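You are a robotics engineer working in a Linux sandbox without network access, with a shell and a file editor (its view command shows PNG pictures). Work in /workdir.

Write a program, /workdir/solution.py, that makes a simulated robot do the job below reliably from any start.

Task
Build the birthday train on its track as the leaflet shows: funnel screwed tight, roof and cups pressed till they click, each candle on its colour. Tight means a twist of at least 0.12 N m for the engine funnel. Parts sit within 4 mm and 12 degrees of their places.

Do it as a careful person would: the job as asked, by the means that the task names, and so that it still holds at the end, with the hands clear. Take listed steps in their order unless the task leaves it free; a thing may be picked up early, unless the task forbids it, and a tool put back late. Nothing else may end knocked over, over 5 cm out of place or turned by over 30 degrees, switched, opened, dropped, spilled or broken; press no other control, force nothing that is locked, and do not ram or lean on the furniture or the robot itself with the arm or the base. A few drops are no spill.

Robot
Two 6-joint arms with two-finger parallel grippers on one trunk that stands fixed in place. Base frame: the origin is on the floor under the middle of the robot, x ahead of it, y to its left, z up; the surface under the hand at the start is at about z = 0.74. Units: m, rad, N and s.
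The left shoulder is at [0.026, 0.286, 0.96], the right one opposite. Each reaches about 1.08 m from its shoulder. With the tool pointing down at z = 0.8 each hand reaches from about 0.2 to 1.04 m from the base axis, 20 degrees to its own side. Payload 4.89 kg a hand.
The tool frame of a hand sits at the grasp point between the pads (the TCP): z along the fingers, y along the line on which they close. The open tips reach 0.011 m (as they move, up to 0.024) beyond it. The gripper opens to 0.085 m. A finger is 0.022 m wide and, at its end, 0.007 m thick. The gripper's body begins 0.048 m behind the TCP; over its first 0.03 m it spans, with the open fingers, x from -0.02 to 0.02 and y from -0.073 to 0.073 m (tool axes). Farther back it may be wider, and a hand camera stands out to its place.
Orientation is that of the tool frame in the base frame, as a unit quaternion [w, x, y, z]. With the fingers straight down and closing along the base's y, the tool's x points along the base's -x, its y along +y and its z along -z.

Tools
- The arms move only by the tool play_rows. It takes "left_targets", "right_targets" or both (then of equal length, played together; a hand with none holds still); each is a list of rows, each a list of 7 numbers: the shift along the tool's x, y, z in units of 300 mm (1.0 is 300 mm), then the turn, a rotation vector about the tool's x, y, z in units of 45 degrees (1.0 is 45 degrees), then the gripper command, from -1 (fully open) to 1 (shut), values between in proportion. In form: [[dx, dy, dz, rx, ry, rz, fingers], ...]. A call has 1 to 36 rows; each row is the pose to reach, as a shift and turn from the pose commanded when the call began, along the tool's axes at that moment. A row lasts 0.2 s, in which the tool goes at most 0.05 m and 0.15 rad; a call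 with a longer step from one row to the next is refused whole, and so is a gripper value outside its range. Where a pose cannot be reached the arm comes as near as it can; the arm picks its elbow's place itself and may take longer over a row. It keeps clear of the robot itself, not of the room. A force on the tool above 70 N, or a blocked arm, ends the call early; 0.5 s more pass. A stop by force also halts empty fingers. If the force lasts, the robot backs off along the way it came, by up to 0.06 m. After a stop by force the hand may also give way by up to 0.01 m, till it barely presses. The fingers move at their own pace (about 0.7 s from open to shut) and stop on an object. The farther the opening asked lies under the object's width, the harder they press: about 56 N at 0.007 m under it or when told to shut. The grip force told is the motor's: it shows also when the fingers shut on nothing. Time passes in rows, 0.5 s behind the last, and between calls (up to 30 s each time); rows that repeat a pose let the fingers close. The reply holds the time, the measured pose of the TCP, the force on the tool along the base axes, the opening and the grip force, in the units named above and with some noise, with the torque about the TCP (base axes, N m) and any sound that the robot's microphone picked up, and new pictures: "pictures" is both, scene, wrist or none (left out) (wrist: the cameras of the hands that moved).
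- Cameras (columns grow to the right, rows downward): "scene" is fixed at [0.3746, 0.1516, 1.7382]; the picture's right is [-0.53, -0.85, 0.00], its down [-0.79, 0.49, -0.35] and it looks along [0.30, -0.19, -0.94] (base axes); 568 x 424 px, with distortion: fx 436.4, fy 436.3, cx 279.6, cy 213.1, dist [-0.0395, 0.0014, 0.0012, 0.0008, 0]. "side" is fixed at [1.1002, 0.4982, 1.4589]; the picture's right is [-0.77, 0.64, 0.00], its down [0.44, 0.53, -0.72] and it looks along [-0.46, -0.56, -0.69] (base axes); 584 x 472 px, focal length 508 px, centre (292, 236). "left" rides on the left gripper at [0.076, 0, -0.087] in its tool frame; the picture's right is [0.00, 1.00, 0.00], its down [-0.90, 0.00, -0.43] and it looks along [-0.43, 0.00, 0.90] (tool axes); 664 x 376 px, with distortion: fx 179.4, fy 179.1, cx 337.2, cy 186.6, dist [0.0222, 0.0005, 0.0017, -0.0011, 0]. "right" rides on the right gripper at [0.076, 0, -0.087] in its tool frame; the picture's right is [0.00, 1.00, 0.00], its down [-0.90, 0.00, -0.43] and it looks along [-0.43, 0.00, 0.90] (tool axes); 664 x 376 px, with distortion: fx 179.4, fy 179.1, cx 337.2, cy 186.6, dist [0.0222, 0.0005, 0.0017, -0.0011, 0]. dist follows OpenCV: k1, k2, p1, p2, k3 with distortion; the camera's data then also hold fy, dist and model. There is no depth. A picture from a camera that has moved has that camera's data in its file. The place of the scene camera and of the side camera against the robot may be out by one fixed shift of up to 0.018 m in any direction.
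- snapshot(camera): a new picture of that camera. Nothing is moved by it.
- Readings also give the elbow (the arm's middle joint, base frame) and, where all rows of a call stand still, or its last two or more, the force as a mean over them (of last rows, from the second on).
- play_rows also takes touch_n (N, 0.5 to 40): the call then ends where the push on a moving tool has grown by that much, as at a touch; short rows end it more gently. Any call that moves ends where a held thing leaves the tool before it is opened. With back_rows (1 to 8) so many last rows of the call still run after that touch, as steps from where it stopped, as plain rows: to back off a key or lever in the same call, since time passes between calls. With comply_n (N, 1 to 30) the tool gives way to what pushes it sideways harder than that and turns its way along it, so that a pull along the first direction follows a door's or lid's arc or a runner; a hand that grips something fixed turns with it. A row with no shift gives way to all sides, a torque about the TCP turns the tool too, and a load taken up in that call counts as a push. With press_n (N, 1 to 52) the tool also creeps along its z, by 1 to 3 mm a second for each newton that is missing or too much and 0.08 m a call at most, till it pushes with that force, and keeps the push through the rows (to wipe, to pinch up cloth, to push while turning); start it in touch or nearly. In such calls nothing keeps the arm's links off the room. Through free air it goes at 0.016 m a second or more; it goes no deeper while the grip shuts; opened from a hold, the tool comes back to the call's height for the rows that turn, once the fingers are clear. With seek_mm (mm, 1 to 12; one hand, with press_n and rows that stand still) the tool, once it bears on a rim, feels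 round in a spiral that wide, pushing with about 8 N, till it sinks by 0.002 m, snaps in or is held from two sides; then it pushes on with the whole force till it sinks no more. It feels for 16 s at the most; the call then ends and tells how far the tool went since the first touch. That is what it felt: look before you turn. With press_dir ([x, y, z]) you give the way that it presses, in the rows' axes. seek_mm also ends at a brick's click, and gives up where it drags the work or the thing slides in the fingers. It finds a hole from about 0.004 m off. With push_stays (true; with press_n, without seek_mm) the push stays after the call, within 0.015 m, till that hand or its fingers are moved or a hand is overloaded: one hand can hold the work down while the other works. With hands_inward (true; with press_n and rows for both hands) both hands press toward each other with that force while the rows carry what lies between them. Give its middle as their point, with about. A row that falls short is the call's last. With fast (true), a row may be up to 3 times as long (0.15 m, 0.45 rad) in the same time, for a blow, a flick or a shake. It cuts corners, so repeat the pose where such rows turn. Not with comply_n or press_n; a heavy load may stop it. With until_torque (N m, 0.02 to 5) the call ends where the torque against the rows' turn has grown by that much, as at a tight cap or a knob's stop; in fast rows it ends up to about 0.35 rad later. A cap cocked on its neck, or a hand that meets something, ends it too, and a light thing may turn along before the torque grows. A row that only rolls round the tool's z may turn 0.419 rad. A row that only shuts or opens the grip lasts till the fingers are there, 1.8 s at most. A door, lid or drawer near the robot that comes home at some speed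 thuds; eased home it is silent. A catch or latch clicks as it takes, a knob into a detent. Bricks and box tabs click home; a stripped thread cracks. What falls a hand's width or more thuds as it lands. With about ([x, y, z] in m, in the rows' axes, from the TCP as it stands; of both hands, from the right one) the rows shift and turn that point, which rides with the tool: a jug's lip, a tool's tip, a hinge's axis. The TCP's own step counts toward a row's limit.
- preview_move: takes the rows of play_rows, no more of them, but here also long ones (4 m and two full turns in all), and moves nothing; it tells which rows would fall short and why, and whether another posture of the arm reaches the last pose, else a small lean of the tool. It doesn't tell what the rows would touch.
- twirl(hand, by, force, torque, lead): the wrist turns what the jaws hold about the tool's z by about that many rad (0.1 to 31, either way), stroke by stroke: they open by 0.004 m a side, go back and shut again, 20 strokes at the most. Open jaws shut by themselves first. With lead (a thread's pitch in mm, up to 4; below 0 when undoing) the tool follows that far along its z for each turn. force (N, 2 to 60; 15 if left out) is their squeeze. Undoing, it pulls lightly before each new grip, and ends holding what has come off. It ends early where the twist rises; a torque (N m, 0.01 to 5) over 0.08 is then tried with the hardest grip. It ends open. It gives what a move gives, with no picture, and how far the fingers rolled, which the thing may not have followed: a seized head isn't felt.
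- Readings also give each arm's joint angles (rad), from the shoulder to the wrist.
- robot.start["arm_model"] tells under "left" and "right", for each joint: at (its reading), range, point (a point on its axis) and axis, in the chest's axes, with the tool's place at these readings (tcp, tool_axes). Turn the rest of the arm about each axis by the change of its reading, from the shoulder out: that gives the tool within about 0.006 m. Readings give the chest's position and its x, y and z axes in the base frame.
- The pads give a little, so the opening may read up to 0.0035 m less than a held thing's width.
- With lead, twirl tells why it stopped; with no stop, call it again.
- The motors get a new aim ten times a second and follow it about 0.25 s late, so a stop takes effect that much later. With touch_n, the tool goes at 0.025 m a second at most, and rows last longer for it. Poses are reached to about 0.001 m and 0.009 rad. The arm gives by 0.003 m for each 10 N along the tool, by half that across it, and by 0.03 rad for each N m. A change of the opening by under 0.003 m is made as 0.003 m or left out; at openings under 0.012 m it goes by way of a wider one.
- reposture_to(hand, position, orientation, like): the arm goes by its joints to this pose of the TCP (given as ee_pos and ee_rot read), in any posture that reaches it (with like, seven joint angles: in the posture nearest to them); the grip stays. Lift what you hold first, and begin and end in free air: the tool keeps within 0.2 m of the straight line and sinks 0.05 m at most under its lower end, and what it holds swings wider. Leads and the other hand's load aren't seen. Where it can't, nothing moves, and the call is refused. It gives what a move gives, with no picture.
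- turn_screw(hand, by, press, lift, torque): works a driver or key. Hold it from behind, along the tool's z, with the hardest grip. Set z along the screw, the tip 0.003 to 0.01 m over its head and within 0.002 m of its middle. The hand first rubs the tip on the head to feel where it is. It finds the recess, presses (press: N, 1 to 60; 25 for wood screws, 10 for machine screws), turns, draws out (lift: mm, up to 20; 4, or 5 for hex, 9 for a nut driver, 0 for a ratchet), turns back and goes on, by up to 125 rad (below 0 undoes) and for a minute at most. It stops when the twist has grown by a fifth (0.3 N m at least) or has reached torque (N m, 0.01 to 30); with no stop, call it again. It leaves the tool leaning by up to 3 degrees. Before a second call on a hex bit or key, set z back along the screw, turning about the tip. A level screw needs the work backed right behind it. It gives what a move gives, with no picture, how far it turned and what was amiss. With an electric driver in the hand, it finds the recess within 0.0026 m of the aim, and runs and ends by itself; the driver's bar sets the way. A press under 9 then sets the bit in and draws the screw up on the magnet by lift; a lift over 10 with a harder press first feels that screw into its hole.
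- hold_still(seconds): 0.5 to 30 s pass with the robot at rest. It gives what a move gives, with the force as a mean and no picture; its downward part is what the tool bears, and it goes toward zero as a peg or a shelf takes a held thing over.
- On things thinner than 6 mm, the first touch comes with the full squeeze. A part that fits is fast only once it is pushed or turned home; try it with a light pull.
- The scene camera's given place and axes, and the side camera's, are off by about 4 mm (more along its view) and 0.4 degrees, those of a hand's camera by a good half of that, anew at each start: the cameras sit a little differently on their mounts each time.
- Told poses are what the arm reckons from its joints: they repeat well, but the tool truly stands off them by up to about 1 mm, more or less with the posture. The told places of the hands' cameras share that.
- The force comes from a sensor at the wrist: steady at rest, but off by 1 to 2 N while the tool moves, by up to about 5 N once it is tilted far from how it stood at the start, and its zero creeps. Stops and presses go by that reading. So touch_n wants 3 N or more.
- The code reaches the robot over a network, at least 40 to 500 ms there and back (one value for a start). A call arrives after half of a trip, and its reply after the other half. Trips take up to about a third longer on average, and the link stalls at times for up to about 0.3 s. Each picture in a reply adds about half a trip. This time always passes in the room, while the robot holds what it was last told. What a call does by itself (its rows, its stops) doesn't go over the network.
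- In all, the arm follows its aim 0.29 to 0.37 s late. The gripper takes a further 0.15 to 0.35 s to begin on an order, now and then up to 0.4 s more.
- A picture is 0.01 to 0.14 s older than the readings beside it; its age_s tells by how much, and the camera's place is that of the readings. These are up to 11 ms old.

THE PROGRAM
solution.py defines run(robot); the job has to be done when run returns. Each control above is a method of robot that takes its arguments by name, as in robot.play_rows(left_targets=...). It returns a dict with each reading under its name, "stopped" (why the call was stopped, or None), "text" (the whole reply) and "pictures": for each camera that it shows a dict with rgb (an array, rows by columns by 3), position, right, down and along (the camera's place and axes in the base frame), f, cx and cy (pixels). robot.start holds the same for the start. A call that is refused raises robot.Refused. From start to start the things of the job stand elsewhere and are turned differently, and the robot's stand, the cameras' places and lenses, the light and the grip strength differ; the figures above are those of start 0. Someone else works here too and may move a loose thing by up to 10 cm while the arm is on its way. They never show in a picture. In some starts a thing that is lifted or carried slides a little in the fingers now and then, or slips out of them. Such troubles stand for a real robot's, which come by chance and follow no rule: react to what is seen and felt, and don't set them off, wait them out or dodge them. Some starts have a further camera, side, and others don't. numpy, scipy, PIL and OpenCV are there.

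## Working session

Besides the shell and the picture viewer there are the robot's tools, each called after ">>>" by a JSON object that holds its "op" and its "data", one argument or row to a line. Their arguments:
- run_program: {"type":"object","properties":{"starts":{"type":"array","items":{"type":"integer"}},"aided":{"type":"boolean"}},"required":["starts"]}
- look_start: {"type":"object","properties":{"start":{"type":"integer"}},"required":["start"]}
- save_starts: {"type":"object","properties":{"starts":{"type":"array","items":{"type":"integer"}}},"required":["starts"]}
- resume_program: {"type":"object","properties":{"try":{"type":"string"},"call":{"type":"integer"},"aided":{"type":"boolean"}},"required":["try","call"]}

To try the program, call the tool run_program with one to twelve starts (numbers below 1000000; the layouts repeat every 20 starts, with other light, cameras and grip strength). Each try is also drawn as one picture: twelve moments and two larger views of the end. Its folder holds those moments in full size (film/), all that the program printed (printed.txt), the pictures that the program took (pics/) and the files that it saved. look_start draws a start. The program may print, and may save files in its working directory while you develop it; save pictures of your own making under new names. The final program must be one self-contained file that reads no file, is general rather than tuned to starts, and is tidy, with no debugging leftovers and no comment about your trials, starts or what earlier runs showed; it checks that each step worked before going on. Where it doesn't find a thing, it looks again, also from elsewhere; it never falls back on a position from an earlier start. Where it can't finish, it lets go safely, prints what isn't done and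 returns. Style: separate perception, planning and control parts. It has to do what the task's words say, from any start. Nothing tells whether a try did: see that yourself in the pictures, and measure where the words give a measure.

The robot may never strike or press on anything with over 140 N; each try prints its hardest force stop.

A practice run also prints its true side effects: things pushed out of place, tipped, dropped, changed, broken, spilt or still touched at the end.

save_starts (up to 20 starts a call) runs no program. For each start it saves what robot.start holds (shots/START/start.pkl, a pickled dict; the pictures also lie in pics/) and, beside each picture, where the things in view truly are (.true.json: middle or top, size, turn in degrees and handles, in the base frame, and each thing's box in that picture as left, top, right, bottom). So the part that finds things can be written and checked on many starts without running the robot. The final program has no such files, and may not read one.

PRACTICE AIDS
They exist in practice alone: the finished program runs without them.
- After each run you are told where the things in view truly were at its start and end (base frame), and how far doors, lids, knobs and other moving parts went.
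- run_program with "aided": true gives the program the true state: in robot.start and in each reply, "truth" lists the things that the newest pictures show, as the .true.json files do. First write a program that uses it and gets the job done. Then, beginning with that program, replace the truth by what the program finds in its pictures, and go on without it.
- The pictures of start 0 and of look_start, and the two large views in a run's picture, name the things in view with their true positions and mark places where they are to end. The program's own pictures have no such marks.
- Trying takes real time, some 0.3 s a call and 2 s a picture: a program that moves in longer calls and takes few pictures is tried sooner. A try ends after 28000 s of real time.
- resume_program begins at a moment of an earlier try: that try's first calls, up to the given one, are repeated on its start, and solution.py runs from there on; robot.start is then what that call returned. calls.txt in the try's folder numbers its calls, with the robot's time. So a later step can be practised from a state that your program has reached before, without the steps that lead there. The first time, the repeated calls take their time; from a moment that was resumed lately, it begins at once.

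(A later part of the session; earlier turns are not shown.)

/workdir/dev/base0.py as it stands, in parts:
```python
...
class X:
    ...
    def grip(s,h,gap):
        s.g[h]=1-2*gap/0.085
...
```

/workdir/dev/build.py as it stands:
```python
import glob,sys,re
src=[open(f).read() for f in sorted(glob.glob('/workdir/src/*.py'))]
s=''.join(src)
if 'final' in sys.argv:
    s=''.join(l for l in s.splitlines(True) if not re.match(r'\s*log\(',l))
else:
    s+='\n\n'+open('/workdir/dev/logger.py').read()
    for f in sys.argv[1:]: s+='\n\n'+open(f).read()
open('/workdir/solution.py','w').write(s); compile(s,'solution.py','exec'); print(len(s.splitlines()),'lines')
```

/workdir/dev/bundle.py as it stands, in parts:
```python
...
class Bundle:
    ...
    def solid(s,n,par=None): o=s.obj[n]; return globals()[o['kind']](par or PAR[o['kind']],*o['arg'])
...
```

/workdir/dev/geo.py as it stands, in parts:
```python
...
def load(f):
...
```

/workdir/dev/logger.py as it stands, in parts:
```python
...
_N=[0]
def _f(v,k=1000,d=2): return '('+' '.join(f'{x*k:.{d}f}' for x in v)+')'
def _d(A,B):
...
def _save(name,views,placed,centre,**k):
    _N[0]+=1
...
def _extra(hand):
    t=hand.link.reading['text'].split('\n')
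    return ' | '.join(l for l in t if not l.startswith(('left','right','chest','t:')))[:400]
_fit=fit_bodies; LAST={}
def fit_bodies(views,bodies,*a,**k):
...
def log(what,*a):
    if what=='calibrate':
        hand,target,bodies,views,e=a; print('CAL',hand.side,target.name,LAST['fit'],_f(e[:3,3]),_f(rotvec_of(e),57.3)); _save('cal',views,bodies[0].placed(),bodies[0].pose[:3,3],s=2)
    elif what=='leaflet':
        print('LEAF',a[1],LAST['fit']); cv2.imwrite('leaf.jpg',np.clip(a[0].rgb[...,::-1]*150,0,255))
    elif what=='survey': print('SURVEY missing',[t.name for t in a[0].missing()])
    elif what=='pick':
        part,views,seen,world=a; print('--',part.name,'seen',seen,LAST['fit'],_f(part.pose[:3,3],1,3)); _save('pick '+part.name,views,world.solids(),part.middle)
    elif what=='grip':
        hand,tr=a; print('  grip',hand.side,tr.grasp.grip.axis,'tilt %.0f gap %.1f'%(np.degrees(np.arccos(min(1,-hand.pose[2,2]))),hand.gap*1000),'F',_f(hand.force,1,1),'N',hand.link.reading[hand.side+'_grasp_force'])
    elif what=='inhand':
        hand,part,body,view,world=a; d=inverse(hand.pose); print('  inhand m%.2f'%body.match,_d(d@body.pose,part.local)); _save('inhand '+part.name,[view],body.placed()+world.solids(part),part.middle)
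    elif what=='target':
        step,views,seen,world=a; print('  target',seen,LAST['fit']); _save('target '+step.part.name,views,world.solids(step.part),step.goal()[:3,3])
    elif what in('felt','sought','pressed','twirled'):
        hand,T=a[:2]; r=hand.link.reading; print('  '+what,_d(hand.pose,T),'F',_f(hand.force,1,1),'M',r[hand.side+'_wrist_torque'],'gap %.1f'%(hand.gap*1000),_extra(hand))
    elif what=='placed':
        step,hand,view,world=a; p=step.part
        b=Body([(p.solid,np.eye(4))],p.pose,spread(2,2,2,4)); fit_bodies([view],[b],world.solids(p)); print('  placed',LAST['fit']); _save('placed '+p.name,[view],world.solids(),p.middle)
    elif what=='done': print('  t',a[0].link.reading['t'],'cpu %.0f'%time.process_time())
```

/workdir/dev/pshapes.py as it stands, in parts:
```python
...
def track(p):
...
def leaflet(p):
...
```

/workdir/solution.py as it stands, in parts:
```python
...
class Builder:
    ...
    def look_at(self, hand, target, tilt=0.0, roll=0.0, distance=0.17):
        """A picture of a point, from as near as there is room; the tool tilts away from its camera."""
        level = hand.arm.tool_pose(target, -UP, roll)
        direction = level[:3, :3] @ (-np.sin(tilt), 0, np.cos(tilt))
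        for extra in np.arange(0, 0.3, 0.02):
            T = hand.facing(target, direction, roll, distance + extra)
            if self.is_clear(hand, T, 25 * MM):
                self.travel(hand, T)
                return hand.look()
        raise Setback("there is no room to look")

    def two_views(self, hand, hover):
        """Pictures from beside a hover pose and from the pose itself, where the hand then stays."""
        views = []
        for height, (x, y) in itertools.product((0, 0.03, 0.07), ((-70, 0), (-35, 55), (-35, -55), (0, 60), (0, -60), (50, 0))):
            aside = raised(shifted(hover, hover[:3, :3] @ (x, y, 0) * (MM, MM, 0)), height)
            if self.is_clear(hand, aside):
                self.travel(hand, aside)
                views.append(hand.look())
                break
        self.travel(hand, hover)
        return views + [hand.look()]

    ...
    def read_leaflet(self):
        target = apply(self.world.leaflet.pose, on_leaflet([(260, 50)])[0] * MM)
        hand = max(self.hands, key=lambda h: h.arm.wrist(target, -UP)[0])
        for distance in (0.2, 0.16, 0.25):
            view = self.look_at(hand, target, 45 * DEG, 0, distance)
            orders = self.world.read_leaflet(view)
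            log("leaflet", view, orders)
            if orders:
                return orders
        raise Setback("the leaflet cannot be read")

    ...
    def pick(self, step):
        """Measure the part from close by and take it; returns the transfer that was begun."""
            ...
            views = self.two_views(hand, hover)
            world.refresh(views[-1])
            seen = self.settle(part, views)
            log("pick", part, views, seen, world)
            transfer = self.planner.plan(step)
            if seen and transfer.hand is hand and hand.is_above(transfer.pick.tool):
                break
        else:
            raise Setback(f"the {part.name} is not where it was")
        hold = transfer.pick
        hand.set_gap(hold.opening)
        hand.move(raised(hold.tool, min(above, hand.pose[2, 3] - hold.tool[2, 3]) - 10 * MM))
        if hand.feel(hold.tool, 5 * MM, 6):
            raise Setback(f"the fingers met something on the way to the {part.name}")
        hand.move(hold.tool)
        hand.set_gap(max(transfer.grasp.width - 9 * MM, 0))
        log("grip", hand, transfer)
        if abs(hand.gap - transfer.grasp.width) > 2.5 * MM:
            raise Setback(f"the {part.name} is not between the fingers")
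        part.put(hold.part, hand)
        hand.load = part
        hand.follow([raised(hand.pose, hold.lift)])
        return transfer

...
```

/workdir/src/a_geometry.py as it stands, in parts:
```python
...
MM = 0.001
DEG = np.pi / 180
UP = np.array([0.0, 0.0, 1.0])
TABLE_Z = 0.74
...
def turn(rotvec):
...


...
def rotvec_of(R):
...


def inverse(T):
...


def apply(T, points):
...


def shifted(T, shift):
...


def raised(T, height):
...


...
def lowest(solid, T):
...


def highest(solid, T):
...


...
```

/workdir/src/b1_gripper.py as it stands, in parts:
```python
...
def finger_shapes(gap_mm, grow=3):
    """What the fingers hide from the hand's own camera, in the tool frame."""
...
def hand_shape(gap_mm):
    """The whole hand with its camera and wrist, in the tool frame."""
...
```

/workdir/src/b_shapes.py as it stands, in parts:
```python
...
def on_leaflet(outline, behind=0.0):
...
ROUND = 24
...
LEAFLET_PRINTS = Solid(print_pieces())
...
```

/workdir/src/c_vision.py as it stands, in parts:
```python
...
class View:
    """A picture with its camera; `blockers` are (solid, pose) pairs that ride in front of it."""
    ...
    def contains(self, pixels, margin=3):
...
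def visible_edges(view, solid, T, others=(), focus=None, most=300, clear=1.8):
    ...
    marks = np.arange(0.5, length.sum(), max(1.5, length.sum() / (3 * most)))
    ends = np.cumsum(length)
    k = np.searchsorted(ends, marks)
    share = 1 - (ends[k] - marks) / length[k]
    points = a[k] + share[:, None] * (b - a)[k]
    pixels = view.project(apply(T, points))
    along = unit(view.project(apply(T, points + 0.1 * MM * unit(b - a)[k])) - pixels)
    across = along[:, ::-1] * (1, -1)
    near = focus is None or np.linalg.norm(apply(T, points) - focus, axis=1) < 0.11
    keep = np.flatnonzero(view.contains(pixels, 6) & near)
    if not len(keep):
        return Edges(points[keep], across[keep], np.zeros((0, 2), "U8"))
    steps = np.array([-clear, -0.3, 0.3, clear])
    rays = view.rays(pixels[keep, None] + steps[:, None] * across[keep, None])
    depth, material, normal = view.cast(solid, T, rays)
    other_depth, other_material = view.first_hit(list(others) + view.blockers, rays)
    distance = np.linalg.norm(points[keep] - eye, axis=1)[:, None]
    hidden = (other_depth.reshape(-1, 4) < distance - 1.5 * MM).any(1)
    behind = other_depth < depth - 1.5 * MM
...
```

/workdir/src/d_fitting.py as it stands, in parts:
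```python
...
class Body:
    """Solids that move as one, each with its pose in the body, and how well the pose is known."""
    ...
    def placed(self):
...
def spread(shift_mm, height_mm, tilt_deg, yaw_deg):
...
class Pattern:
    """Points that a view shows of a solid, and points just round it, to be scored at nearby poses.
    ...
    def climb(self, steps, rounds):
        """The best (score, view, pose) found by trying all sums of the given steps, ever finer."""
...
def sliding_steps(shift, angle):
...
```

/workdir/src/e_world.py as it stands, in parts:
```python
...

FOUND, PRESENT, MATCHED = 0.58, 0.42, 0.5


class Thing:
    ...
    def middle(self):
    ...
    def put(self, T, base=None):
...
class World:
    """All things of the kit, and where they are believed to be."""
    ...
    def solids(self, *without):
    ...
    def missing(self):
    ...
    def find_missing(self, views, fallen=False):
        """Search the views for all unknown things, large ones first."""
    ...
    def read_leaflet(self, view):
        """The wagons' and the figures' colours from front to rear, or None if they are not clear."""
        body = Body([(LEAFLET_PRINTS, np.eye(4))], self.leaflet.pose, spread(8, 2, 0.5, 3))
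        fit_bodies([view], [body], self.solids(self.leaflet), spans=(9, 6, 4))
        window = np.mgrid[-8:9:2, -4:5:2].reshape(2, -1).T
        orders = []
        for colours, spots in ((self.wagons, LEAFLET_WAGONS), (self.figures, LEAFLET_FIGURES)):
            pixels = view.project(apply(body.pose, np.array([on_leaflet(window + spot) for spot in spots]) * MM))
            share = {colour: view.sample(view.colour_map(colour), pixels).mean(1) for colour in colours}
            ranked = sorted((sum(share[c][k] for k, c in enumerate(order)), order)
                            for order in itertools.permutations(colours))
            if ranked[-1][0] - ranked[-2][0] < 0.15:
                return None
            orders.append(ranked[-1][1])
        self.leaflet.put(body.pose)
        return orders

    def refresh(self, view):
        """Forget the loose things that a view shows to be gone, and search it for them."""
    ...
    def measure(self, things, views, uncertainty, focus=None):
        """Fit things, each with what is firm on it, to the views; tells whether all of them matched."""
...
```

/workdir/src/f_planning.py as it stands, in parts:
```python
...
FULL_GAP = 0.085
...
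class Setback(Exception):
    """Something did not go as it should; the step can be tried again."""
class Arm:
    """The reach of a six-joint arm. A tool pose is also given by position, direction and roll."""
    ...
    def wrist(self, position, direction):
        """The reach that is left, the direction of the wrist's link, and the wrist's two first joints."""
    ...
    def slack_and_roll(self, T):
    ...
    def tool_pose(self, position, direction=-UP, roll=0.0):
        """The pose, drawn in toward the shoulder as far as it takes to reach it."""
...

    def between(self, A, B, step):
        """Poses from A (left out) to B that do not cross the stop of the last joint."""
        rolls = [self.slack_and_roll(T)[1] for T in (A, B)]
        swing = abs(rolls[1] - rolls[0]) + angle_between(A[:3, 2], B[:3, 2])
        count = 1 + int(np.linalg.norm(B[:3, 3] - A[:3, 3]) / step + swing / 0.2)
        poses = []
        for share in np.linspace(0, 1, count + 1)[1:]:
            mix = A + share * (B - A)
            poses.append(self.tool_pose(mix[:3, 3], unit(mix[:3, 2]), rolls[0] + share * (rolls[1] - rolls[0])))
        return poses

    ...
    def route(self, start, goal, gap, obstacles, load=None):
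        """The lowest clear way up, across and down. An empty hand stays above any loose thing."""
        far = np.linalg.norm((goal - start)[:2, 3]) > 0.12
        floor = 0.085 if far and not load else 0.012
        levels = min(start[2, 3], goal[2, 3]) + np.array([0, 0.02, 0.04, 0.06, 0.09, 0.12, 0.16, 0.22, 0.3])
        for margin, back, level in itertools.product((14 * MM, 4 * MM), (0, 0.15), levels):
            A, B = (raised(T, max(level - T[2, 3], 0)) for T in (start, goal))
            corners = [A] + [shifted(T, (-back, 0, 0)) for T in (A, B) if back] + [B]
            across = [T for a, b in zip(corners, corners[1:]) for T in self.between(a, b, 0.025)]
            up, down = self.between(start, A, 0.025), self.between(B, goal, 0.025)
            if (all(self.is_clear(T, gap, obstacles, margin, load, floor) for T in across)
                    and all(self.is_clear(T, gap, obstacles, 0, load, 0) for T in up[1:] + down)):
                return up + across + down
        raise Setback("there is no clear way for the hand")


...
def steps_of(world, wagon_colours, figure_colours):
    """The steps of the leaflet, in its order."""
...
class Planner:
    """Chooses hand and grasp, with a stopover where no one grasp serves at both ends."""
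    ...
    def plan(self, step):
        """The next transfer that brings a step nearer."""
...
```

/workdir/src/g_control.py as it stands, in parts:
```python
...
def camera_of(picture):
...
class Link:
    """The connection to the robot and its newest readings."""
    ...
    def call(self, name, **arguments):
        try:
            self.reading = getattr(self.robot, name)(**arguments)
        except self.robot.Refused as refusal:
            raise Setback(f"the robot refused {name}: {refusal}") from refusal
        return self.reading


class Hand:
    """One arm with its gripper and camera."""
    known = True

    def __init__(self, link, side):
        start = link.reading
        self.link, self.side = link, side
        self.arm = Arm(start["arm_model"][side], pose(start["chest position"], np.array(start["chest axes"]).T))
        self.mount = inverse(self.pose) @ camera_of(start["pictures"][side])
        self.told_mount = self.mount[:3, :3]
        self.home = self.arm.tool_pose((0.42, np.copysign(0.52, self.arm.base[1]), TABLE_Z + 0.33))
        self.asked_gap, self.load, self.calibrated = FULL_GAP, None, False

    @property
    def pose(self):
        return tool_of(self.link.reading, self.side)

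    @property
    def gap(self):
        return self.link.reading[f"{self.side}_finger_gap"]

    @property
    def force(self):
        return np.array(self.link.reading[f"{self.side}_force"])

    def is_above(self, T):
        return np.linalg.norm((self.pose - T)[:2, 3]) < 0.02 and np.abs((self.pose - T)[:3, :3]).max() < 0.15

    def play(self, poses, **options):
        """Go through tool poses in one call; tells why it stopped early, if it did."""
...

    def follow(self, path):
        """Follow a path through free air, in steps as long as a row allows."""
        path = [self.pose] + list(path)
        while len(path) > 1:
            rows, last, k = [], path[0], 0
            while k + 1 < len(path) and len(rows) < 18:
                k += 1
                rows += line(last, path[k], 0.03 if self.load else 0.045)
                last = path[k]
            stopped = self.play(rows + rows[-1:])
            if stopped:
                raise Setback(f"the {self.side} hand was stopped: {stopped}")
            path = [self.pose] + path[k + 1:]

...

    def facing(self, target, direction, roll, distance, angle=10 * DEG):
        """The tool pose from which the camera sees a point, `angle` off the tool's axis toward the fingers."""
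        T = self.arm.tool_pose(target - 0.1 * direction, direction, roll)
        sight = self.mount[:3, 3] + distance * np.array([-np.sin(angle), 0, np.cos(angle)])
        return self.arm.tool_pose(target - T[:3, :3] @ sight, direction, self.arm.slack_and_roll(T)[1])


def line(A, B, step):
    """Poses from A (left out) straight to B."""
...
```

View /workdir/runs/008_start1/leaf.jpg

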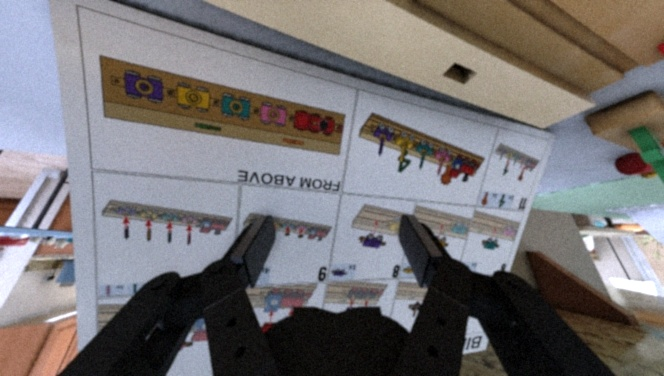

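```bash
cd /workdir; python - <<'E'
s=open('/workdir/src/f_planning.py').read()
s=s.replace('''        count = 1 + int(np.linalg.norm(B[:3, 3] - A[:3, 3]) / step + swing / 0.2)
''','''        count = 1 + int(max(np.linalg.norm(B[:3, 3] - A[:3, 3]), swing / 7) / step)
''')
s=s.replace('''        """The lowest clear way up, across and down. An empty hand stays above any loose thing."""''','''        """The corners of the lowest clear way up, across and down. An empty hand stays above any loose thing."""''')
s=s.replace('''            across = [T for a, b in zip(corners, corners[1:]) for T in self.between(a, b, 0.025)]
            up, down = self.between(start, A, 0.025), self.between(B, goal, 0.025)
            if (all(self.is_clear(T, gap, obstacles, margin, load, floor) for T in across)
                    and all(self.is_clear(T, gap, obstacles, 0, load, 0) for T in up[1:] + down)):
                return up + across + down
''','''            across = (T for a, b in zip(corners, corners[1:]) for T in self.between(a, b, 0.02))
            upright = self.between(start, A, 0.02)[:-1] + self.between(B, goal, 0.02)
            if (all(self.is_clear(T, gap, obstacles, margin, load, floor) for T in across)
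                    and all(self.is_clear(T, gap, obstacles, 0, load, 0) for T in upright)):
                return corners + [goal]
''')
s=s.replace('''    def between(self, A, B, step):''','''    def within_reach(self, T):
        return self.tool_pose(T[:3, 3], T[:3, 2], self.slack_and_roll(T)[1])

    def between(self, A, B, step):''')
open('/workdir/src/f_planning.py','w').write(s)

s=open('/workdir/src/g_control.py').read()
a=s.index('    def follow(self, path):'); b=s.index('    def facing(')
s=s[:a]+'''    def follow(self, corners, look=False):
        """Go from corner to corner through free air; may end with a picture, which it returns."""
        fast = self.load is None
        rows, last = [], self.pose
        for corner in corners:
            across = np.linalg.norm((corner - last)[:2, 3]) > 0.03 or not is_within(last, corner, np.inf, 0.3)
            limits = (0.09, 0.3) if fast and across else (0.045, 0.135)
            if not is_within(last, corner, 0.2 * MM, 0.1 * DEG):
                rows += thinned([last] + self.arm.between(last, corner, 6 * MM), *limits)
                rows += rows[-1:]
                last = corner
        rows += [rows[-1] if rows else last] * (look or not rows)
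        while rows:
            count = next((k for k, T in enumerate(rows) if k == 36 or not is_within(self.pose, T, np.inf, 2.6)), len(rows))
            chunk, rows = rows[:count], rows[count:]
            stopped = self.play(chunk, fast=fast, pictures="wrist" if look and not rows else "none")
            if stopped:
                raise Setback(f"the {self.side} hand was stopped: {stopped}")
        return self.view() if look else None

    def move(self, goal):
        """A short move, corrected until the hand stands at the goal."""
        for _ in range(2):
            log("move", self, goal)
            if not is_within(self.pose, goal, 0.4 * MM, 0.3 * DEG):
                self.follow([goal])

    def feel(self, goal, step, force):
        """Move straight until the goal or a touch; tells whether something was touched."""
        rows = line(self.pose, goal, step)
        return any(self.play(rows[k:k + 36], touch_n=force) for k in range(0, len(rows), 36))

    def press(self, force, rows=5, **options):
        """Push straight down with a force; tells whether a click was heard."""
        self.play([self.pose] * rows, press_n=force, press_dir=(-UP @ self.pose[:3, :3]).tolist(), **options)
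        return self.link.heard("snap", "click")

    def set_gap(self, gap):
        if abs(gap - self.asked_gap) > 0.5 * MM:
            self.asked_gap = gap
            self.play([self.pose])

    def view(self):
        picture = self.link.reading["pictures"][self.side]
        tool = pose(self.pose[:3, 3], camera_of(picture)[:3, :3] @ self.told_mount.T)
        view = View(picture, tool @ self.mount, [(finger_shapes(round(self.gap / MM)), tool)])
        if self.load:
            view.blockers.append((self.load.solid, self.load.pose))
        return view

'''+s[b:]
s=s.replace('''def line(A, B, step):''','''def is_within(A, B, distance, angle):
    return np.linalg.norm((A - B)[:3, 3]) <= distance and (A[:3, :3] * B[:3, :3]).sum() >= 1 + 2 * np.cos(angle)


def thinned(path, distance, angle):
    """The fewest poses of a dense path (its start left out) whose steps keep within limits."""
    kept = [path[0]]
    for T, following in zip(path[1:], path[2:]):
        if not is_within(kept[-1], following, distance, angle):
            kept.append(T)
    return kept[1:] + path[-1:]


def line(A, B, step):''')
s=s.replace('''        return self.reading

''','''        return self.reading

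    def heard(self, *sounds):
        return any(sound in line for line in self.reading["text"].splitlines() if "heard" in line for sound in sounds)

''')
s=s.replace('''    def is_above(self, T):
        return np.linalg.norm((self.pose - T)[:2, 3]) < 0.02 and np.abs((self.pose - T)[:3, :3]).max() < 0.15
''','''    @property
    def shape(self):
        return hand_shape(round(max(self.gap, self.asked_gap) / MM))

    def is_above(self, T):
        return is_within(self.pose, raised(T, self.pose[2, 3] - T[2, 3]), 0.025, 12 * DEG)
''')
s=s.replace("self.asked_gap, self.load, self.calibrated = FULL_GAP, None, False","self.asked_gap, self.load = FULL_GAP, None")
open('/workdir/src/g_control.py','w').write(s)

s=open('/workdir/src/c_vision.py').read()
s=s.replace('''    near = focus is None or np.linalg.norm(apply(T, points) - focus, axis=1) < 0.11
    keep = np.flatnonzero(view.contains(pixels, 6) & near)
''','''    wanted = focus is None or np.linalg.norm(apply(T, points) - focus, axis=1) < 0.11
    keep = np.flatnonzero(view.contains(pixels, 6) & wanted & ((apply(T, points) - view.camera[:3, 3]) @ view.camera[:3, 2] > 0.05))
''')
open('/workdir/src/c_vision.py','w').write(s)

s=open('/workdir/src/e_world.py').read()
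s=s.replace('''        body = Body([(LEAFLET_PRINTS, np.eye(4))], self.leaflet.pose, spread(8, 2, 0.5, 3))
''','''        T = Pattern(view, LEAFLET_PRINTS, self.leaflet.pose).climb(sliding_steps(6 * MM, 2 * DEG), 12)[2]
        body = Body([(LEAFLET_PRINTS, np.eye(4))], T, spread(8, 1, 0.3, 3))
''')
s+='''
    def measure_loose(self, thing, views):
        """Measure a thing that is only roughly known, and may lean."""
        if thing.base in self.racks:
            self.measure_loose(thing.base, views)
        before = thing.pose
        steps = sliding_steps(2 * MM, 3 * DEG) if thing.base else sliding_steps(4 * MM, 6 * DEG)
        thing.put(Pattern(views[-1], thing.solid, before, self.solids(thing)).climb(steps, 8)[2], thing.base)
        for uncertainty in ([IN_HOLE] if thing.base else [ON_TABLE]) + [ANYHOW]:
            if self.measure([thing], views, uncertainty):
                return True
        thing.put(before, thing.base)
        return False

    def measure_held(self, part, view):
        """Measure how a part sits between the pads; tells whether it was seen there."""
        hand, others = part.base, self.solids(part)
        view.blockers = view.blockers[:1]
        x, y, z = hand.pose[:3, :3].T
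        steps = np.array([[*(2 * MM * x), 0, 0, 0], [*(2 * MM * z), 0, 0, 0], [0, 0, 0, *(5 * DEG * y)]])
        slipped = Pattern(view, part.solid, part.pose, others).climb(steps, 14)[2]
        bodies = [Body([(part.solid, np.eye(4))], T, uncertainty, hand.pose[:3, :3])
                  for T, uncertainty in ((part.pose, STEADY_GRIP), (slipped, SLIPPED_GRIP))]
        for body in bodies:
            fit_bodies([view], [body], others)
        steady, slipped = bodies
        same = is_within(raised_centre(part, part.pose), raised_centre(part, slipped.pose), 1.5 * MM, 2.5 * DEG)
        body = steady if same or steady.match > slipped.match - 0.03 else slipped
        log("inhand", hand, part, bodies, body, view, self)
        if body.match > MATCHED:
            part.put(body.pose, hand)
        return body.match > MATCHED

    def misfit(self, part, goal, view):
        """How far (m) and at what angle a part is seen off a goal pose; infinite if it is not seen there."""
        body = Body([(part.solid, np.eye(4))], part.pose, spread(2, 1.5, 3, 5))
        fit_bodies([view], [body], self.solids(part), (9, 6, 4, 2.5))
        log("placed", part, body, goal, view, self)
        if body.match < PRESENT:
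            return np.inf, np.inf
        spin = rotvec_of(inverse(goal) @ body.pose) * (1, 1, part.kind.turns != ROUND)
        return np.linalg.norm(apply(body.pose, part.solid.centre) - apply(goal, part.solid.centre)), np.linalg.norm(spin)


def raised_centre(thing, T):
    return T @ pose(thing.solid.centre)
'''
s=s.replace('''FOUND, PRESENT, MATCHED = 0.58, 0.42, 0.5
''','''FOUND, PRESENT, MATCHED = 0.58, 0.42, 0.45
ON_TABLE, IN_HOLE, ANYHOW = spread(5, 0.6, 0.4, 6), spread(3, 0.6, 2, 4), spread(6, 6, 12, 12)
STEADY_GRIP = np.array([0.4 * MM, 0.3 * MM, 0.4 * MM, 0.4 * DEG, 0.5 * DEG, 0.4 * DEG])
SLIPPED_GRIP = np.array([3 * MM, 0.3 * MM, 3 * MM, 1 * DEG, 8 * DEG, 0.5 * DEG])
''')
open('/workdir/src/e_world.py','w').write(s)
E
cat > src/h_job.py <<'E'


# =============================================================================
# Control: the job
# =============================================================================

ATTEMPTS = 7
SURVEY = {"left": [(0.5, 0.22, 0), (0.82, 0.3, 0), (0.72, -0.05, 20)], "right": [(0.5, -0.27, 0), (0.82, -0.35, 0)]}
FUNNEL_TWIST, FUNNEL_PITCH = 0.2, 1.0


class Builder:
    def __init__(self, robot):
        self.link, self.world = Link(robot), World()
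        self.hands = [Hand(self.link, side) for side in ("left", "right")]
        self.planner = Planner(self.world, self.hands)

    # ---- moving about

    def obstacles(self, hand):
        return self.world.solids(hand.load) + [(h.shape, h.pose) for h in self.hands if h is not hand]

    def is_clear(self, hand, T, margin=15 * MM):
        return hand.arm.is_clear(T, max(hand.gap, hand.asked_gap), self.obstacles(hand), margin, hand.load, margin)

    def go(self, hand, goal, look=False):
        way = hand.arm.route(hand.pose, goal, max(hand.gap, hand.asked_gap), self.obstacles(hand), hand.load)
        return hand.follow(way, look)

    def park(self, hand):
        if not is_within(hand.pose, hand.home, 0.02, 0.3):
            self.go(hand, hand.home)

    def look_from(self, hand, T):
        for other in self.hands:
            if other is not hand:
                self.park(other)
        return self.go(hand, T, look=True)

    def look_at(self, hand, target, tilt=0.0, roll=0.0, distance=0.17):
        """A picture of a point, from as near as there is room; the tool tilts away from its camera."""
        direction = hand.arm.tool_pose(target, -UP, roll)[:3, :3] @ (-np.sin(tilt), 0, np.cos(tilt))
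        for extra in np.arange(0, 0.3, 0.02):
            T = hand.facing(target, direction, roll, distance + extra)
            if self.is_clear(hand, T, 30 * MM):
                return self.look_from(hand, T)
        raise Setback("there is no room to look")

    def two_views(self, hand, hover):
        """Pictures from beside a hover pose and from the pose itself, where the hand then stays."""
        offsets = (-50, 45), (-50, -45), (-70, 0), (0, 60), (0, -60), (50, 0)
        asides = (raised(shifted(hover, hover[:3, :3] @ (x, y, 0) * (MM, MM, 0)), height)
                  for height in (0.015, 0.04, 0.08) for x, y in offsets)
        poses = [T for T in itertools.islice(filter(lambda T: self.is_clear(hand, T), asides), 1)] + [hover]
        return [self.look_from(hand, T) for T in poses]

    def above(self, hand, part, tool):
        """The tool pose over `tool` at which the fingertips are clear of a part."""
        return hand.arm.within_reach(raised(tool, highest(part.solid, part.pose) + 0.02 - lowest(hand.shape, tool)))

    def nearest_hand(self, point):
        return max(self.hands, key=lambda hand: hand.arm.wrist(point, -UP)[0])

    # ---- getting to know the table

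    def look_from_high(self, hand, x, y, tilt=0.0, roll=0.0):
        hand.asked_gap = FULL_GAP
        return self.look_from(hand, hand.arm.tool_pose((x, y, TABLE_Z + 0.31), turn([0, -tilt * DEG, 0]) @ -UP, roll))

    def search(self, things, near=None):
        """Look for lost things, first near a point, then all over the table."""
        def views():
            if near is not None:
                for roll in (0, 2.2, -2.2):
                    self.nearest_hand(near).asked_gap = FULL_GAP
                    yield self.look_at(self.nearest_hand(near), near, 0, roll, 0.27)
            for roll, x, y in itertools.product((0, 2.4), (0.48, 0.68, 0.86), (0.38, 0.12, -0.15, -0.42)):
                yield self.look_from_high(self.nearest_hand(np.array([x, y, 1.0])), x, y, 0, roll)

        for view in views():
            self.world.refresh(view)
            self.world.find_missing([view], fallen=True)
            log("search", self.world, things, view)
            if all(thing.known for thing in things):
                return

    def calibrate(self, hand):
        """Find how the camera sits on the hand, from pictures all round a vehicle; returns its error."""
        vehicles = [t for t in [self.world.chassis, *self.world.wagons.values()] if t.known]
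        vehicles.sort(key=lambda t: np.linalg.norm(t.middle[:2] - (0.55, 0.3 * hand.arm.base[1])))
        for target in vehicles:
            views = [self.look_at(hand, target.middle, tilt * DEG, roll, distance) for roll, tilt, distance in
                     ((-2.3, 0, 0.17), (-1.1, 30, 0.15), (0, 0, 0.26), (1.1, 30, 0.15), (2.3, 0, 0.17))]
            body = Body([(target.solid, np.eye(4))], target.pose, spread(8, 0.6, 0.1, 6))
            error = fit_bodies(views, [body], self.world.solids(target), (12, 8, 5, 3, 2.5), np.repeat([2.5 * MM, 0.3 * DEG], 3))
            log("calibrate", hand, target, [body], views, error)
            if body.match > MATCHED:
                target.put(body.pose)
                hand.mount = hand.mount @ error
                return error
            self.world.refresh(views[-1])
        raise Setback(f"the {hand.side} camera cannot be calibrated")

    def read_leaflet(self):
        target = apply(self.world.leaflet.pose, on_leaflet([(260, 50)])[0] * MM)
        for distance in (0.22, 0.17, 0.27):
            view = self.look_at(self.nearest_hand(target), target, 35 * DEG, 0, distance)
            orders = self.world.read_leaflet(view)
            log("leaflet", view, orders, self.world)
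            if orders:
                return orders
        raise Setback("the leaflet cannot be read")

    def prepare(self):
        """Find all things, calibrate the cameras and read the leaflet; returns the steps."""
        world = self.world
        views = {hand: [self.look_from_high(hand, *place) for place in SURVEY[hand.side]] for hand in self.hands}
        world.find_missing(sum(views.values(), []))
        log("survey", world)
        if world.missing():
            self.search(world.missing())
        if not (world.track.known and world.leaflet.known):
            raise Setback("the track or the leaflet cannot be found")
        for hand in self.hands[::-1]:
            error = self.calibrate(hand)
            for view in views[hand]:
                view.camera = view.camera @ error
        for thing in world.things:
            if thing.known and thing is not world.leaflet:
                world.measure([thing], sum(views.values(), []), spread(8, 0.5, 0.1, 6))
        return steps_of(world, *self.read_leaflet())

    # ---- taking a part

    def approach(self, step):
        """Hover over the part and measure it from close by; returns the transfer to make from there."""
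        part, world = step.part, self.world
        transfer = self.planner.plan(step)
        for _ in range(4):
            hand, spot = transfer.hand, part.middle
            hand.asked_gap = transfer.pick.opening
            views = self.two_views(hand, self.above(hand, part, transfer.pick.tool))
            world.refresh(views[-1])
            seen = world.measure_loose(part, views)
            log("pick", part, views, seen, world)
            if not seen and np.linalg.norm(part.middle - spot) < 5 * MM:
                raise Lost(f"the {part.name} is not where it was")
            transfer = self.planner.plan(step)
            if seen and transfer.hand is hand and hand.is_above(transfer.pick.tool):
                return transfer
        raise Setback(f"the {part.name} cannot be approached")

    def take(self, transfer):
        hand, hold, part = transfer.hand, transfer.pick, transfer.step.part
        hand.asked_gap = hold.opening
        hand.follow([hand.arm.within_reach(raised(self.above(hand, part, hold.tool), -12 * MM))])
        if hand.feel(hold.tool, 5 * MM, 6):
            raise Setback(f"the fingers met something on the way to the {part.name}")
        log("move", hand, hold.tool)
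        hand.set_gap(max(transfer.grasp.width - 9 * MM, 0))
        log("grip", hand, transfer)
        if abs(hand.gap - transfer.grasp.width) > 2.5 * MM:
            raise Setback(f"the {part.name} is not between the fingers")
        part.put(shifted(hold.part, hand.pose[:3, 1] * (hand.pose[:3, 1] @ (hand.pose - hold.tool)[:3, 3])), hand)
        hand.load, part.firm = part, False
        hand.follow([raised(hand.pose, hold.lift)])

    # ---- putting a part in its place

    def deliver(self, transfer):
        step, hand, world, lift = transfer.step, transfer.hand, self.world, transfer.place.lift
        part, turned = step.part, inverse(step.goal()) @ transfer.place.part

        def seated():
            return step.goal() @ turned @ inverse(part.local)

        for _ in range(3):
            if step.base:
                views = self.two_views(hand, raised(seated(), lift))
            else:
                views = [self.look_from(hand, raised(seated(), lift))]
            if not world.measure_held(part, views[-1]):
                raise Setback(f"the {part.name} does not sit well in the fingers")
            views[-1].blockers.append((part.solid, part.pose))
            if step.base:
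                seen = world.measure(step.references, views, ON_TABLE, step.goal()[:3, 3])
                log("target", step, views, seen, world)
                if not seen:
                    continue
            hand.move(raised(seated(), lift - 9 * MM))
            if self.insert(hand, step, seated()):
                break
            hand.follow([raised(seated(), lift)])
        else:
            raise Setback(f"the {part.name} does not go in")
        if step.finish == "screw":
            self.screw(hand)
        hand.set_gap(transfer.place.opening)
        hand.load = None
        part.put(step.goal() @ turned, step.base)
        view = hand.follow([self.above(hand, part, hand.pose)], look=True)
        distance, angle = world.misfit(part, part.pose, view)
        if distance > 3 * MM or angle > 7 * DEG:
            raise Setback(f"the {part.name} does not sit in its place")
        part.firm = step.finish != "rest"

    def insert(self, hand, step, seated):
        """Lower the part until it sits, feeling for the hole if it catches; tells whether it sits."""
        def left():
            return hand.pose[2, 3] - seated[2, 3]

        catch = {"screw": 4 * MM, "click": 4 * MM}.get(step.finish, 1.8 * MM)
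        hand.feel(raised(seated, -(6 if step.part.solid.high[2] > 0.069 else 2) * MM), 2.5 * MM, 5)
        log("felt", hand, seated)
        clicked = self.link.heard("snap", "click")
        if left() > catch and step.base:
            clicked = hand.press(9, seek_mm=3)
            log("sought", hand, seated)
        if left() > catch:
            return False
        if step.finish == "click":
            for force in (10, 15, 22, 30, 40, 50):
                if not clicked:
                    clicked = hand.press(force)
                    log("pressed", hand, seated)
            return clicked
        return True

    def screw(self, hand):
        for _ in range(4):
            reply = self.link.call("twirl", hand=hand.side, by=28, force=20, torque=FUNNEL_TWIST, lead=FUNNEL_PITCH)
            log("twirled", hand, hand.pose)
            if "torque asked" in reply["text"]:
                hand.asked_gap = hand.gap
                return
        raise Setback("the funnel does not come tight")

    # ---- the whole job

    def recover(self, part, setback):
        """Bring the hands back to a state from which the step can begin anew."""
        raise setback

    def carry_out(self, step):
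        part = step.part
        for _ in range(ATTEMPTS):
            try:
                transfer = self.approach(step)
                self.take(transfer)
                self.deliver(transfer)
                if transfer.step is step:
                    part.built = True
                    return
            except Setback as setback:
                print(f"Trying again: {setback}")
                self.recover(part, setback)

    def build(self):
        steps = self.prepare()
        for step in steps:
            log("begin", self, steps)
            if not step.part.built:
                self.carry_out(step)
        for hand in self.hands:
            self.park(hand)


class Lost(Setback):
    pass


def run(robot):
    Builder(robot).build()
E
python - <<'E'
s=open('/workdir/dev/logger.py').read()
a=s.index("    elif what=='leaflet'"); 
s=s[:a]+'''    elif what=='leaflet':
        print('LEAF',a[1],LAST['fit']); _dump('leaf',[a[0]],a[2])
    elif what=='survey': print('SURVEY missing',[t.name for t in a[0].missing()])
    elif what=='search':
        print('  search missing',[t.name for t in a[0].missing()]); _dump('search',[a[2]],a[0])
    elif what=='move':
        if VERBOSE: print('    move',_d(a[0].pose,a[1]))
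    elif what=='pick':
        part,views,seen,world=a; print('--',part.name,'seen',seen,LAST['fit'],_f(part.pose[:3,3],1,3)); _save('pick '+part.name,views,world.solids(),part.middle); _dump('pick',views,world)
    elif what=='grip':
        hand,tr=a; print('  grip',hand.side,tr.grasp.grip.axis,'tilt %.0f gap %.1f'%(np.degrees(np.arccos(min(1,-hand.pose[2,2]))),hand.gap*1000),'F',_f(hand.force,1,1),'N',hand.link.reading[hand.side+'_grasp_force'],'' if tr.step.base else 'STOPOVER')
    elif what=='inhand':
        hand,part,bodies,body,view,world=a; d=inverse(hand.pose); c=pose(part.solid.centre)
        print('  inhand',*['%sm%.2f%s'%('*'*(b is body),b.match,_d(d@b.pose@c,part.local@c)) for b in bodies],'gap %.1f'%(hand.gap*1000)); _save('inhand '+part.name,[view],body.placed()+world.solids(part),part.middle); _dump('inhand',[view],world,hand.pose)
    elif what=='target':
        step,views,seen,world=a; print('  target',seen,LAST['fit']); _save('target '+step.part.name,views,world.solids(step.part),step.goal()[:3,3]); _dump('target',views,world)
    elif what in('felt','sought','pressed','twirled'):
        hand,T=a[:2]; r=hand.link.reading; print('  '+what,_d(hand.pose,T),'F',_f(hand.force,1,1),'M',r[hand.side+'_wrist_torque'],'gap %.1f'%(hand.gap*1000),_extra(hand))
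    elif what=='placed':
        p,b,goal,view,world=a; print('  placed',LAST['fit']); _save('placed '+p.name,[view],world.solids(p)+b.placed(),p.middle); _dump('placed',[view],world)
    elif what=='begin':
        b,steps=a; print('  t',b.link.reading['t'],'cpu %.0f'%time.process_time(),'call',CALLS[0],flush=True)
        pickle.dump(dict(world=_state(b.world),hands=[(h.arm.__dict__,h.mount,h.told_mount,h.home,h.asked_gap) for h in b.hands],
            orders=([s.part.name.split()[0] for s in steps[5:9]],[s.part.kind.colour for s in steps[:-3:-1]])),open(f'state{CALLS[0]}.pkl','wb'))
VERBOSE=0; CALLS=[0]
def _state(world): return {t.name:(getattr(t.base,'name',getattr(t.base,'side',None)),t.local,t.pose if t.known else None,t.firm,t.built) for t in world.things}
def _dump(name,views,world,extra=None):
    pickle.dump(dict(world=_state(world),extra=extra,views=[dict(pic=v.pic,camera=v.camera,gap=v.gap,tool=v.blockers[0][1]) for v in views]),open(f'd{_N[0]:03d}_{name}_{CALLS[0]}.pkl','wb'))
_view=Hand.view
def _view2(s):
    v=_view(s); p=s.link.reading['pictures'][s.side]; v.pic={k:p[k] for k in('f','fy','cx','cy','dist')}; v.pic['png']=cv2.imencode('.jpg',p['rgb'],[1,97,cv2.IMWRITE_JPEG_SAMPLING_FACTOR,cv2.IMWRITE_JPEG_SAMPLING_FACTOR_444])[1]; v.gap=s.gap; return v
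Hand.view=_view2
_call=Link.call
def _call2(s,name,**k):
    r=_call(s,name,**k); CALLS[0]+=1
    if 'heard' in r['text'] and 'snap' not in r['text']: print('   HEARD',[l for l in r['text'].split('\\n') if 'heard' in l],'call',CALLS[0])
    return r
Link.call=_call2
'''
s=s.replace("return ' | '.join(l for l in t if not l.startswith(('left','right','chest','t:')))[:400]","return ' | '.join(l for l in t if not l.startswith(('left','right','chest','t:'))).replace(\"the force on the tool changed by as much as was asked; the commanded pose now lies on the row's line, as far along as the tool got\",'touch')[:300]")
open('/workdir/dev/logger.py','w').write(s)
E
cat > dev/resume.py <<'E'
def run(robot):
    st=pickle.load(open(STATE,'rb')); CALLS[0]=int(STATE.split('state')[-1][:-4])
    b=Builder.__new__(Builder); b.link,b.world=Link(robot),World(); b.hands=[]
    for side,(arm,mount,told,home,gap) in zip(('left','right'),st['hands']):
        h=Hand.__new__(Hand); h.link,h.side,h.mount,h.told_mount,h.home,h.asked_gap,h.load=b.link,side,mount,told,home,gap,None
        h.arm=Arm.__new__(Arm); h.arm.__dict__.update(arm); b.hands.append(h)
    b.planner=Planner(b.world,b.hands); N={t.name:t for t in b.world.things}
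    for n,(base,local,_,firm,built) in st['world'].items():
        t=N[n]; t.base,t.local,t.firm,t.built=N.get(base),local,firm,built
    b.prepare=lambda:steps_of(b.world,*st['orders'])
    b.build()
E
echo "VERBOSE=1" > dev/verbose.py; python dev/build.py dev/verbose.py
```

```text
1845 lines
```

>>> {"op": "run_program", "data": {
  "starts": [1,2]
}}

```text
start 1: the program crashed; ended at 363 s after 106 calls; force stops 0; side effects: train pink wagon is still touched; picture: runs/009_start1/film.png
truly, at the start (base frame, m): train track middle [0.747, -0.058, 0.759], turned -92.0 degrees; engine chassis middle [0.582, 0.35, 0.774], turned 98.0 degrees; engine boiler middle [0.81, 0.443, 0.758], turned -57.0 degrees; engine cab middle [0.647, 0.138, 0.76], turned -67.0 degrees; train wagon middle [0.582, -0.055, 0.754], turned 66.0 degrees; birthday candle middle [0.611, -0.379, 0.78], turned -86.0 degrees; train wagon middle [0.439, 0.125, 0.754], turned -47.0 degrees; birthday candle middle [0.527, -0.385, 0.78], turned -86.0 degrees; train wagon middle [0.638, -0.181, 0.754], turned -95.0 degrees; birthday candle middle [0.653, -0.376, 0.78], turned -86.0 degrees; train wagon middle [0.619, 0.065, 0.754], turned 1.0 degrees; birthday candle middle [0.569, -0.382, 0.78], turned -86.0 degrees; sun figure middle [0.786, 0.343, 0.791], turned -92.0 degrees; number figure middle [0.784, 0.278, 0.791], turned -92.0 degrees; engine funnel middle [0.408, -0.046, 0.754], turned 77.0 degrees; cab roof middle [0.409, 0.283, 0.747], turned 176.0 degrees
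truly, at the end (base frame, m): train track middle [0.747, -0.058, 0.759], turned -92.0 degrees; engine chassis middle [0.736, 0.106, 0.785], turned -90.0 degrees; engine boiler middle [0.736, 0.125, 0.791], turned -91.0 degrees; engine cab middle [0.735, 0.074, 0.793], turned -91.0 degrees; train wagon middle [0.735, 0.003, 0.791], turned -92.0 degrees; birthday candle middle [0.611, -0.379, 0.78], turned -86.0 degrees; train wagon middle [0.439, 0.125, 0.754], turned -47.0 degrees; birthday candle middle [0.527, -0.385, 0.78], turned -86.0 degrees; train wagon middle [0.638, -0.181, 0.754], turned -95.0 degrees; birthday candle middle [0.653, -0.376, 0.78], turned -86.0 degrees; train wagon middle [0.619, 0.065, 0.754], turned 1.0 degrees; birthday candle middle [0.569, -0.382, 0.78], turned -86.0 degrees; sun figure middle [0.786, 0.343, 0.791], turned -92.0 degrees; number figure middle [0.784, 0.278, 0.791], turned -92.0 degrees; engine funnel middle [0.736, 0.127, 0.817], turned 84.0 degrees; cab roof middle [0.735, 0.073, 0.821], turned 180.0 degrees
1(0.68 0.08 -0.23)(-0.01 -0.04 -0.15) (0.409 0.283 0.740)
    move (0.10 0.45 -0.30)(-0.01 -0.53 -0.14)
  grip left y tilt 1 gap 41.9 F (0.0 -0.3 0.3) N 43.2 
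  inhand *m0.81(0.03 0.02 0.17)(-0.01 0.34 0.01) m0.32(-21.74 0.00 27.62)(0.21 -12.24 -0.07) gap 41.9
  target True m0.63(-0.51 0.91 -0.27)(0.05 0.18 0.94)
    move (-0.29 -0.16 8.43)(-0.02 -0.04 -1.00)
    move (-0.49 -0.06 0.23)(-0.03 -0.04 0.03)
  felt (0.41 -0.66 0.93)(-0.03 -0.04 -0.08) F (0.2 0.5 1.4) M [0.0, 0.06, 0.02] gap 41.9 stopped in row 7 (left hand): touch
  pressed (0.71 -0.76 0.73)(-0.03 -0.15 -0.08) F (-0.8 0.8 9.8) M [0.03, 0.12, 0.03] gap 41.9 
  pressed (0.11 -0.56 -0.37)(-0.15 -0.15 -0.08) F (-1.9 0.6 12.7) M [0.03, 0.17, 0.02] gap 41.9 heard: snap
  placed m0.63(0.24 -0.37 0.10)(-0.07 0.22 -0.49)
  t 325.1 cpu 31 call 92
-- pink wagon seen True m0.72(0.96 0.90 0.17)(-0.06 -0.15 -0.46) (0.583 -0.055 0.740)
    move (-0.04 0.47 -0.11)(-0.07 0.19 -0.03)
  grip right y tilt 1 gap 46.7 F (-0.8 -0.1 0.7) N 48.2 
  inhand *m0.49(0.30 0.17 0.00)(0.01 -0.14 -0.00) m0.48(0.68 0.15 -0.40)(0.11 -0.16 0.02) gap 46.7
  target False m0.73(-1.70 -0.28 0.76)(0.14 -0.19 0.42) m0.38(-0.56 -0.63 -0.48)(-0.29 0.05 0.30)
  inhand *m0.52(0.13 0.02 -0.09)(-0.05 0.02 -0.03) m0.52(0.41 0.02 -0.41)(-0.16 0.26 -0.08) gap 46.7
  target False m0.78(-1.74 -0.59 0.40)(0.07 -0.12 0.35) m0.42(-0.75 -0.68 -0.46)(-0.21 -0.06 0.10)
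  inhand *m0.52(0.05 -0.00 -0.08)(-0.02 -0.01 -0.06) m0.51(0.19 -0.01 -0.24)(-0.10 0.09 -0.11) gap 46.7
  target False m0.81(-1.75 -0.27 0.31)(0.06 -0.08 0.33) m0.44(-1.14 -0.58 -0.32)(-0.27 0.19 0.30)
Trying again: the pink wagon does not go in
Traceback (most recent call last):
  File "solution.py", line 1770, in run
    Builder(robot).build()
    ~~~~~~~~~~~~~~~~~~~~^^
  File "solution.py", line 1760, in build
    self.carry_out(step)
    ~~~~~~~~~~~~~~^^^^^^
  File "solution.py", line 1753, in carry_out
    self.recover(part, setback)
    ~~~~~~~~~~~~^^^^^^^^^^^^^^^
  File "solution.py", line 1739, in recover
    raise setback
  File "solution.py", line 1747, in carry_out
    self.deliver(transfer)
    ~~~~~~~~~~~~^^^^^^^^^^
  File "solution.py", line 1692, in deliver
    raise Setback(f"the {part.name} does not go in")
<run_path>.Setback: the pink wagon does not go in

start 2: the program crashed; ended at 339 s after 102 calls; force stops 0; side effects: train pink wagon is still touched; picture: runs/009_start2/film.png
truly, at the start (base frame, m): train track middle [0.746, -0.133, 0.759], turned -90.0 degrees; engine chassis middle [0.562, 0.135, 0.774], turned 28.0 degrees; engine boiler middle [0.839, 0.165, 0.758], turned 166.0 degrees; engine cab middle [0.668, 0.231, 0.76], turned -53.0 degrees; train wagon middle [0.454, -0.084, 0.754], turned -88.0 degrees; birthday candle middle [0.714, -0.501, 0.78], turned -91.0 degrees; train wagon middle [0.503, 0.029, 0.754], turned -162.0 degrees; birthday candle middle [0.63, -0.5, 0.78], turned -91.0 degrees; train wagon middle [0.565, -0.41, 0.754], turned -67.0 degrees; birthday candle middle [0.756, -0.502, 0.78], turned -91.0 degrees; train wagon middle [0.558, -0.205, 0.754], turned 79.0 degrees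; birthday candle middle [0.672, -0.501, 0.78], turned -91.0 degrees; sun figure middle [0.74, 0.231, 0.791], turned -76.0 degrees; number figure middle [0.755, 0.168, 0.791], turned -76.0 degrees; engine funnel middle [0.672, 0.295, 0.754], turned -165.0 degrees; cab roof middle [0.544, 0.26, 0.747], turned 101.0 degrees
truly, at the end (base frame, m): train track middle [0.746, -0.133, 0.759], turned -90.0 degrees; engine chassis middle [0.73, 0.03, 0.785], turned -89.0 degrees; engine boiler middle [0.73, 0.049, 0.791], turned -89.0 degrees; engine cab middle [0.732, -0.001, 0.793], turned -89.0 degrees; train wagon middle [0.731, -0.072, 0.792], turned -90.0 degrees; birthday candle middle [0.714, -0.501, 0.78], turned -91.0 degrees; train wagon middle [0.503, 0.029, 0.754], turned -162.0 degrees; birthday candle middle [0.63, -0.5, 0.78], turned -91.0 degrees; train wagon middle [0.565, -0.41, 0.754], turned -67.0 degrees; birthday candle middle [0.756, -0.502, 0.78], turned -91.0 degrees; train wagon middle [0.558, -0.205, 0.754], turned 79.0 degrees; birthday candle middle [0.672, -0.501, 0.78], turned -91.0 degrees; sun figure middle [0.74, 0.231, 0.791], turned -76.0 degrees; number figure middle [0.755, 0.168, 0.791], turned -76.0 degrees; engine funnel middle [0.73, 0.052, 0.817], turned 158.0 degrees; cab roof middle [0.731, -0.002, 0.821], turned 92.0 degrees
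 roof seen True m0.90(0.39 0.55 -0.15)(0.07 0.00 0.05) (0.544 0.260 0.740)
    move (-0.38 0.31 0.11)(-0.04 -0.23 -0.07)
  grip left y tilt 0 gap 42.0 F (-0.1 0.2 1.0) N 58.1 
  inhand *m0.81(-0.00 -0.09 0.09)(-0.06 0.29 0.02) m0.47(-25.58 0.00 26.30)(-0.49 2.90 0.12) gap 42.0
  target True m0.65(0.38 0.18 -0.31)(-0.02 0.27 0.83)
    move (-0.63 0.36 9.65)(0.35 0.22 -0.75)
    move (-0.13 -0.24 -0.15)(0.01 -0.13 -0.18)
  felt (-0.13 -0.44 0.85)(0.00 -0.02 0.28) F (0.0 -0.7 1.8) M [0.1, 0.03, 0.01] gap 42.0 stopped in row 6 (left hand): touch
  pressed (0.17 -0.44 0.65)(-0.11 -0.25 0.28) F (-0.1 -0.7 8.5) M [0.08, 0.05, 0.02] gap 42.0 
  pressed (0.07 -0.14 -0.25)(0.01 -0.24 0.28) F (-1.9 0.2 12.9) M [0.09, 0.13, 0.02] gap 42.0 heard: snap
  placed m0.74(-0.17 -0.02 0.26)(-0.34 0.35 -0.04)
  t 302.6 cpu 29 call 89
-- pink wagon seen True m0.79(0.22 0.93 -0.06)(0.16 -0.14 1.55) (0.454 -0.085 0.740)
    move (-0.03 0.30 0.19)(0.09 -0.26 0.11)
  grip right y tilt 0 gap 47.3 F (-0.3 0.3 1.2) N 58.0 
  inhand *m0.55(-0.12 0.22 -0.25)(0.13 0.10 0.08) m0.55(0.01 0.16 -0.48)(0.41 0.14 0.12) gap 47.3
  target False m0.84(-1.38 0.01 0.07)(0.05 0.16 0.36) m0.27(0.33 0.25 -0.00)(-0.00 -0.01 -0.57)
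  inhand *m0.56(0.06 0.02 -0.09)(0.07 0.04 -0.05) m0.55(0.11 -0.01 -0.17)(0.21 0.07 -0.04) gap 47.3
  target False m0.84(-1.61 0.01 0.07)(0.06 0.20 0.38) m0.22(-2.01 -0.93 -0.00)(-0.00 0.01 1.94)
  inhand *m0.56(0.04 -0.02 -0.08)(0.03 -0.02 -0.05) m0.56(0.08 -0.03 -0.16)(0.10 -0.05 -0.05) gap 47.3
  target False m0.78(-1.41 0.03 0.01)(0.09 0.12 0.32) m0.26(0.04 -0.13 -0.01)(0.00 -0.01 -0.44)
Trying again: the pink wagon does not go in
Traceback (most recent call last):
  File "solution.py", line 1770, in run
    Builder(robot).build()
    ~~~~~~~~~~~~~~~~~~~~^^
  File "solution.py", line 1760, in build
    self.carry_out(step)
    ~~~~~~~~~~~~~~^^^^^^
  File "solution.py", line 1753, in carry_out
    self.recover(part, setback)
    ~~~~~~~~~~~~^^^^^^^^^^^^^^^
  File "solution.py", line 1739, in recover
    raise setback
  File "solution.py", line 1747, in carry_out
    self.deliver(transfer)
    ~~~~~~~~~~~~^^^^^^^^^^
  File "solution.py", line 1692, in deliver
    raise Setback(f"the {part.name} does not go in")
<run_path>.Setback: the pink wagon does not go in
```

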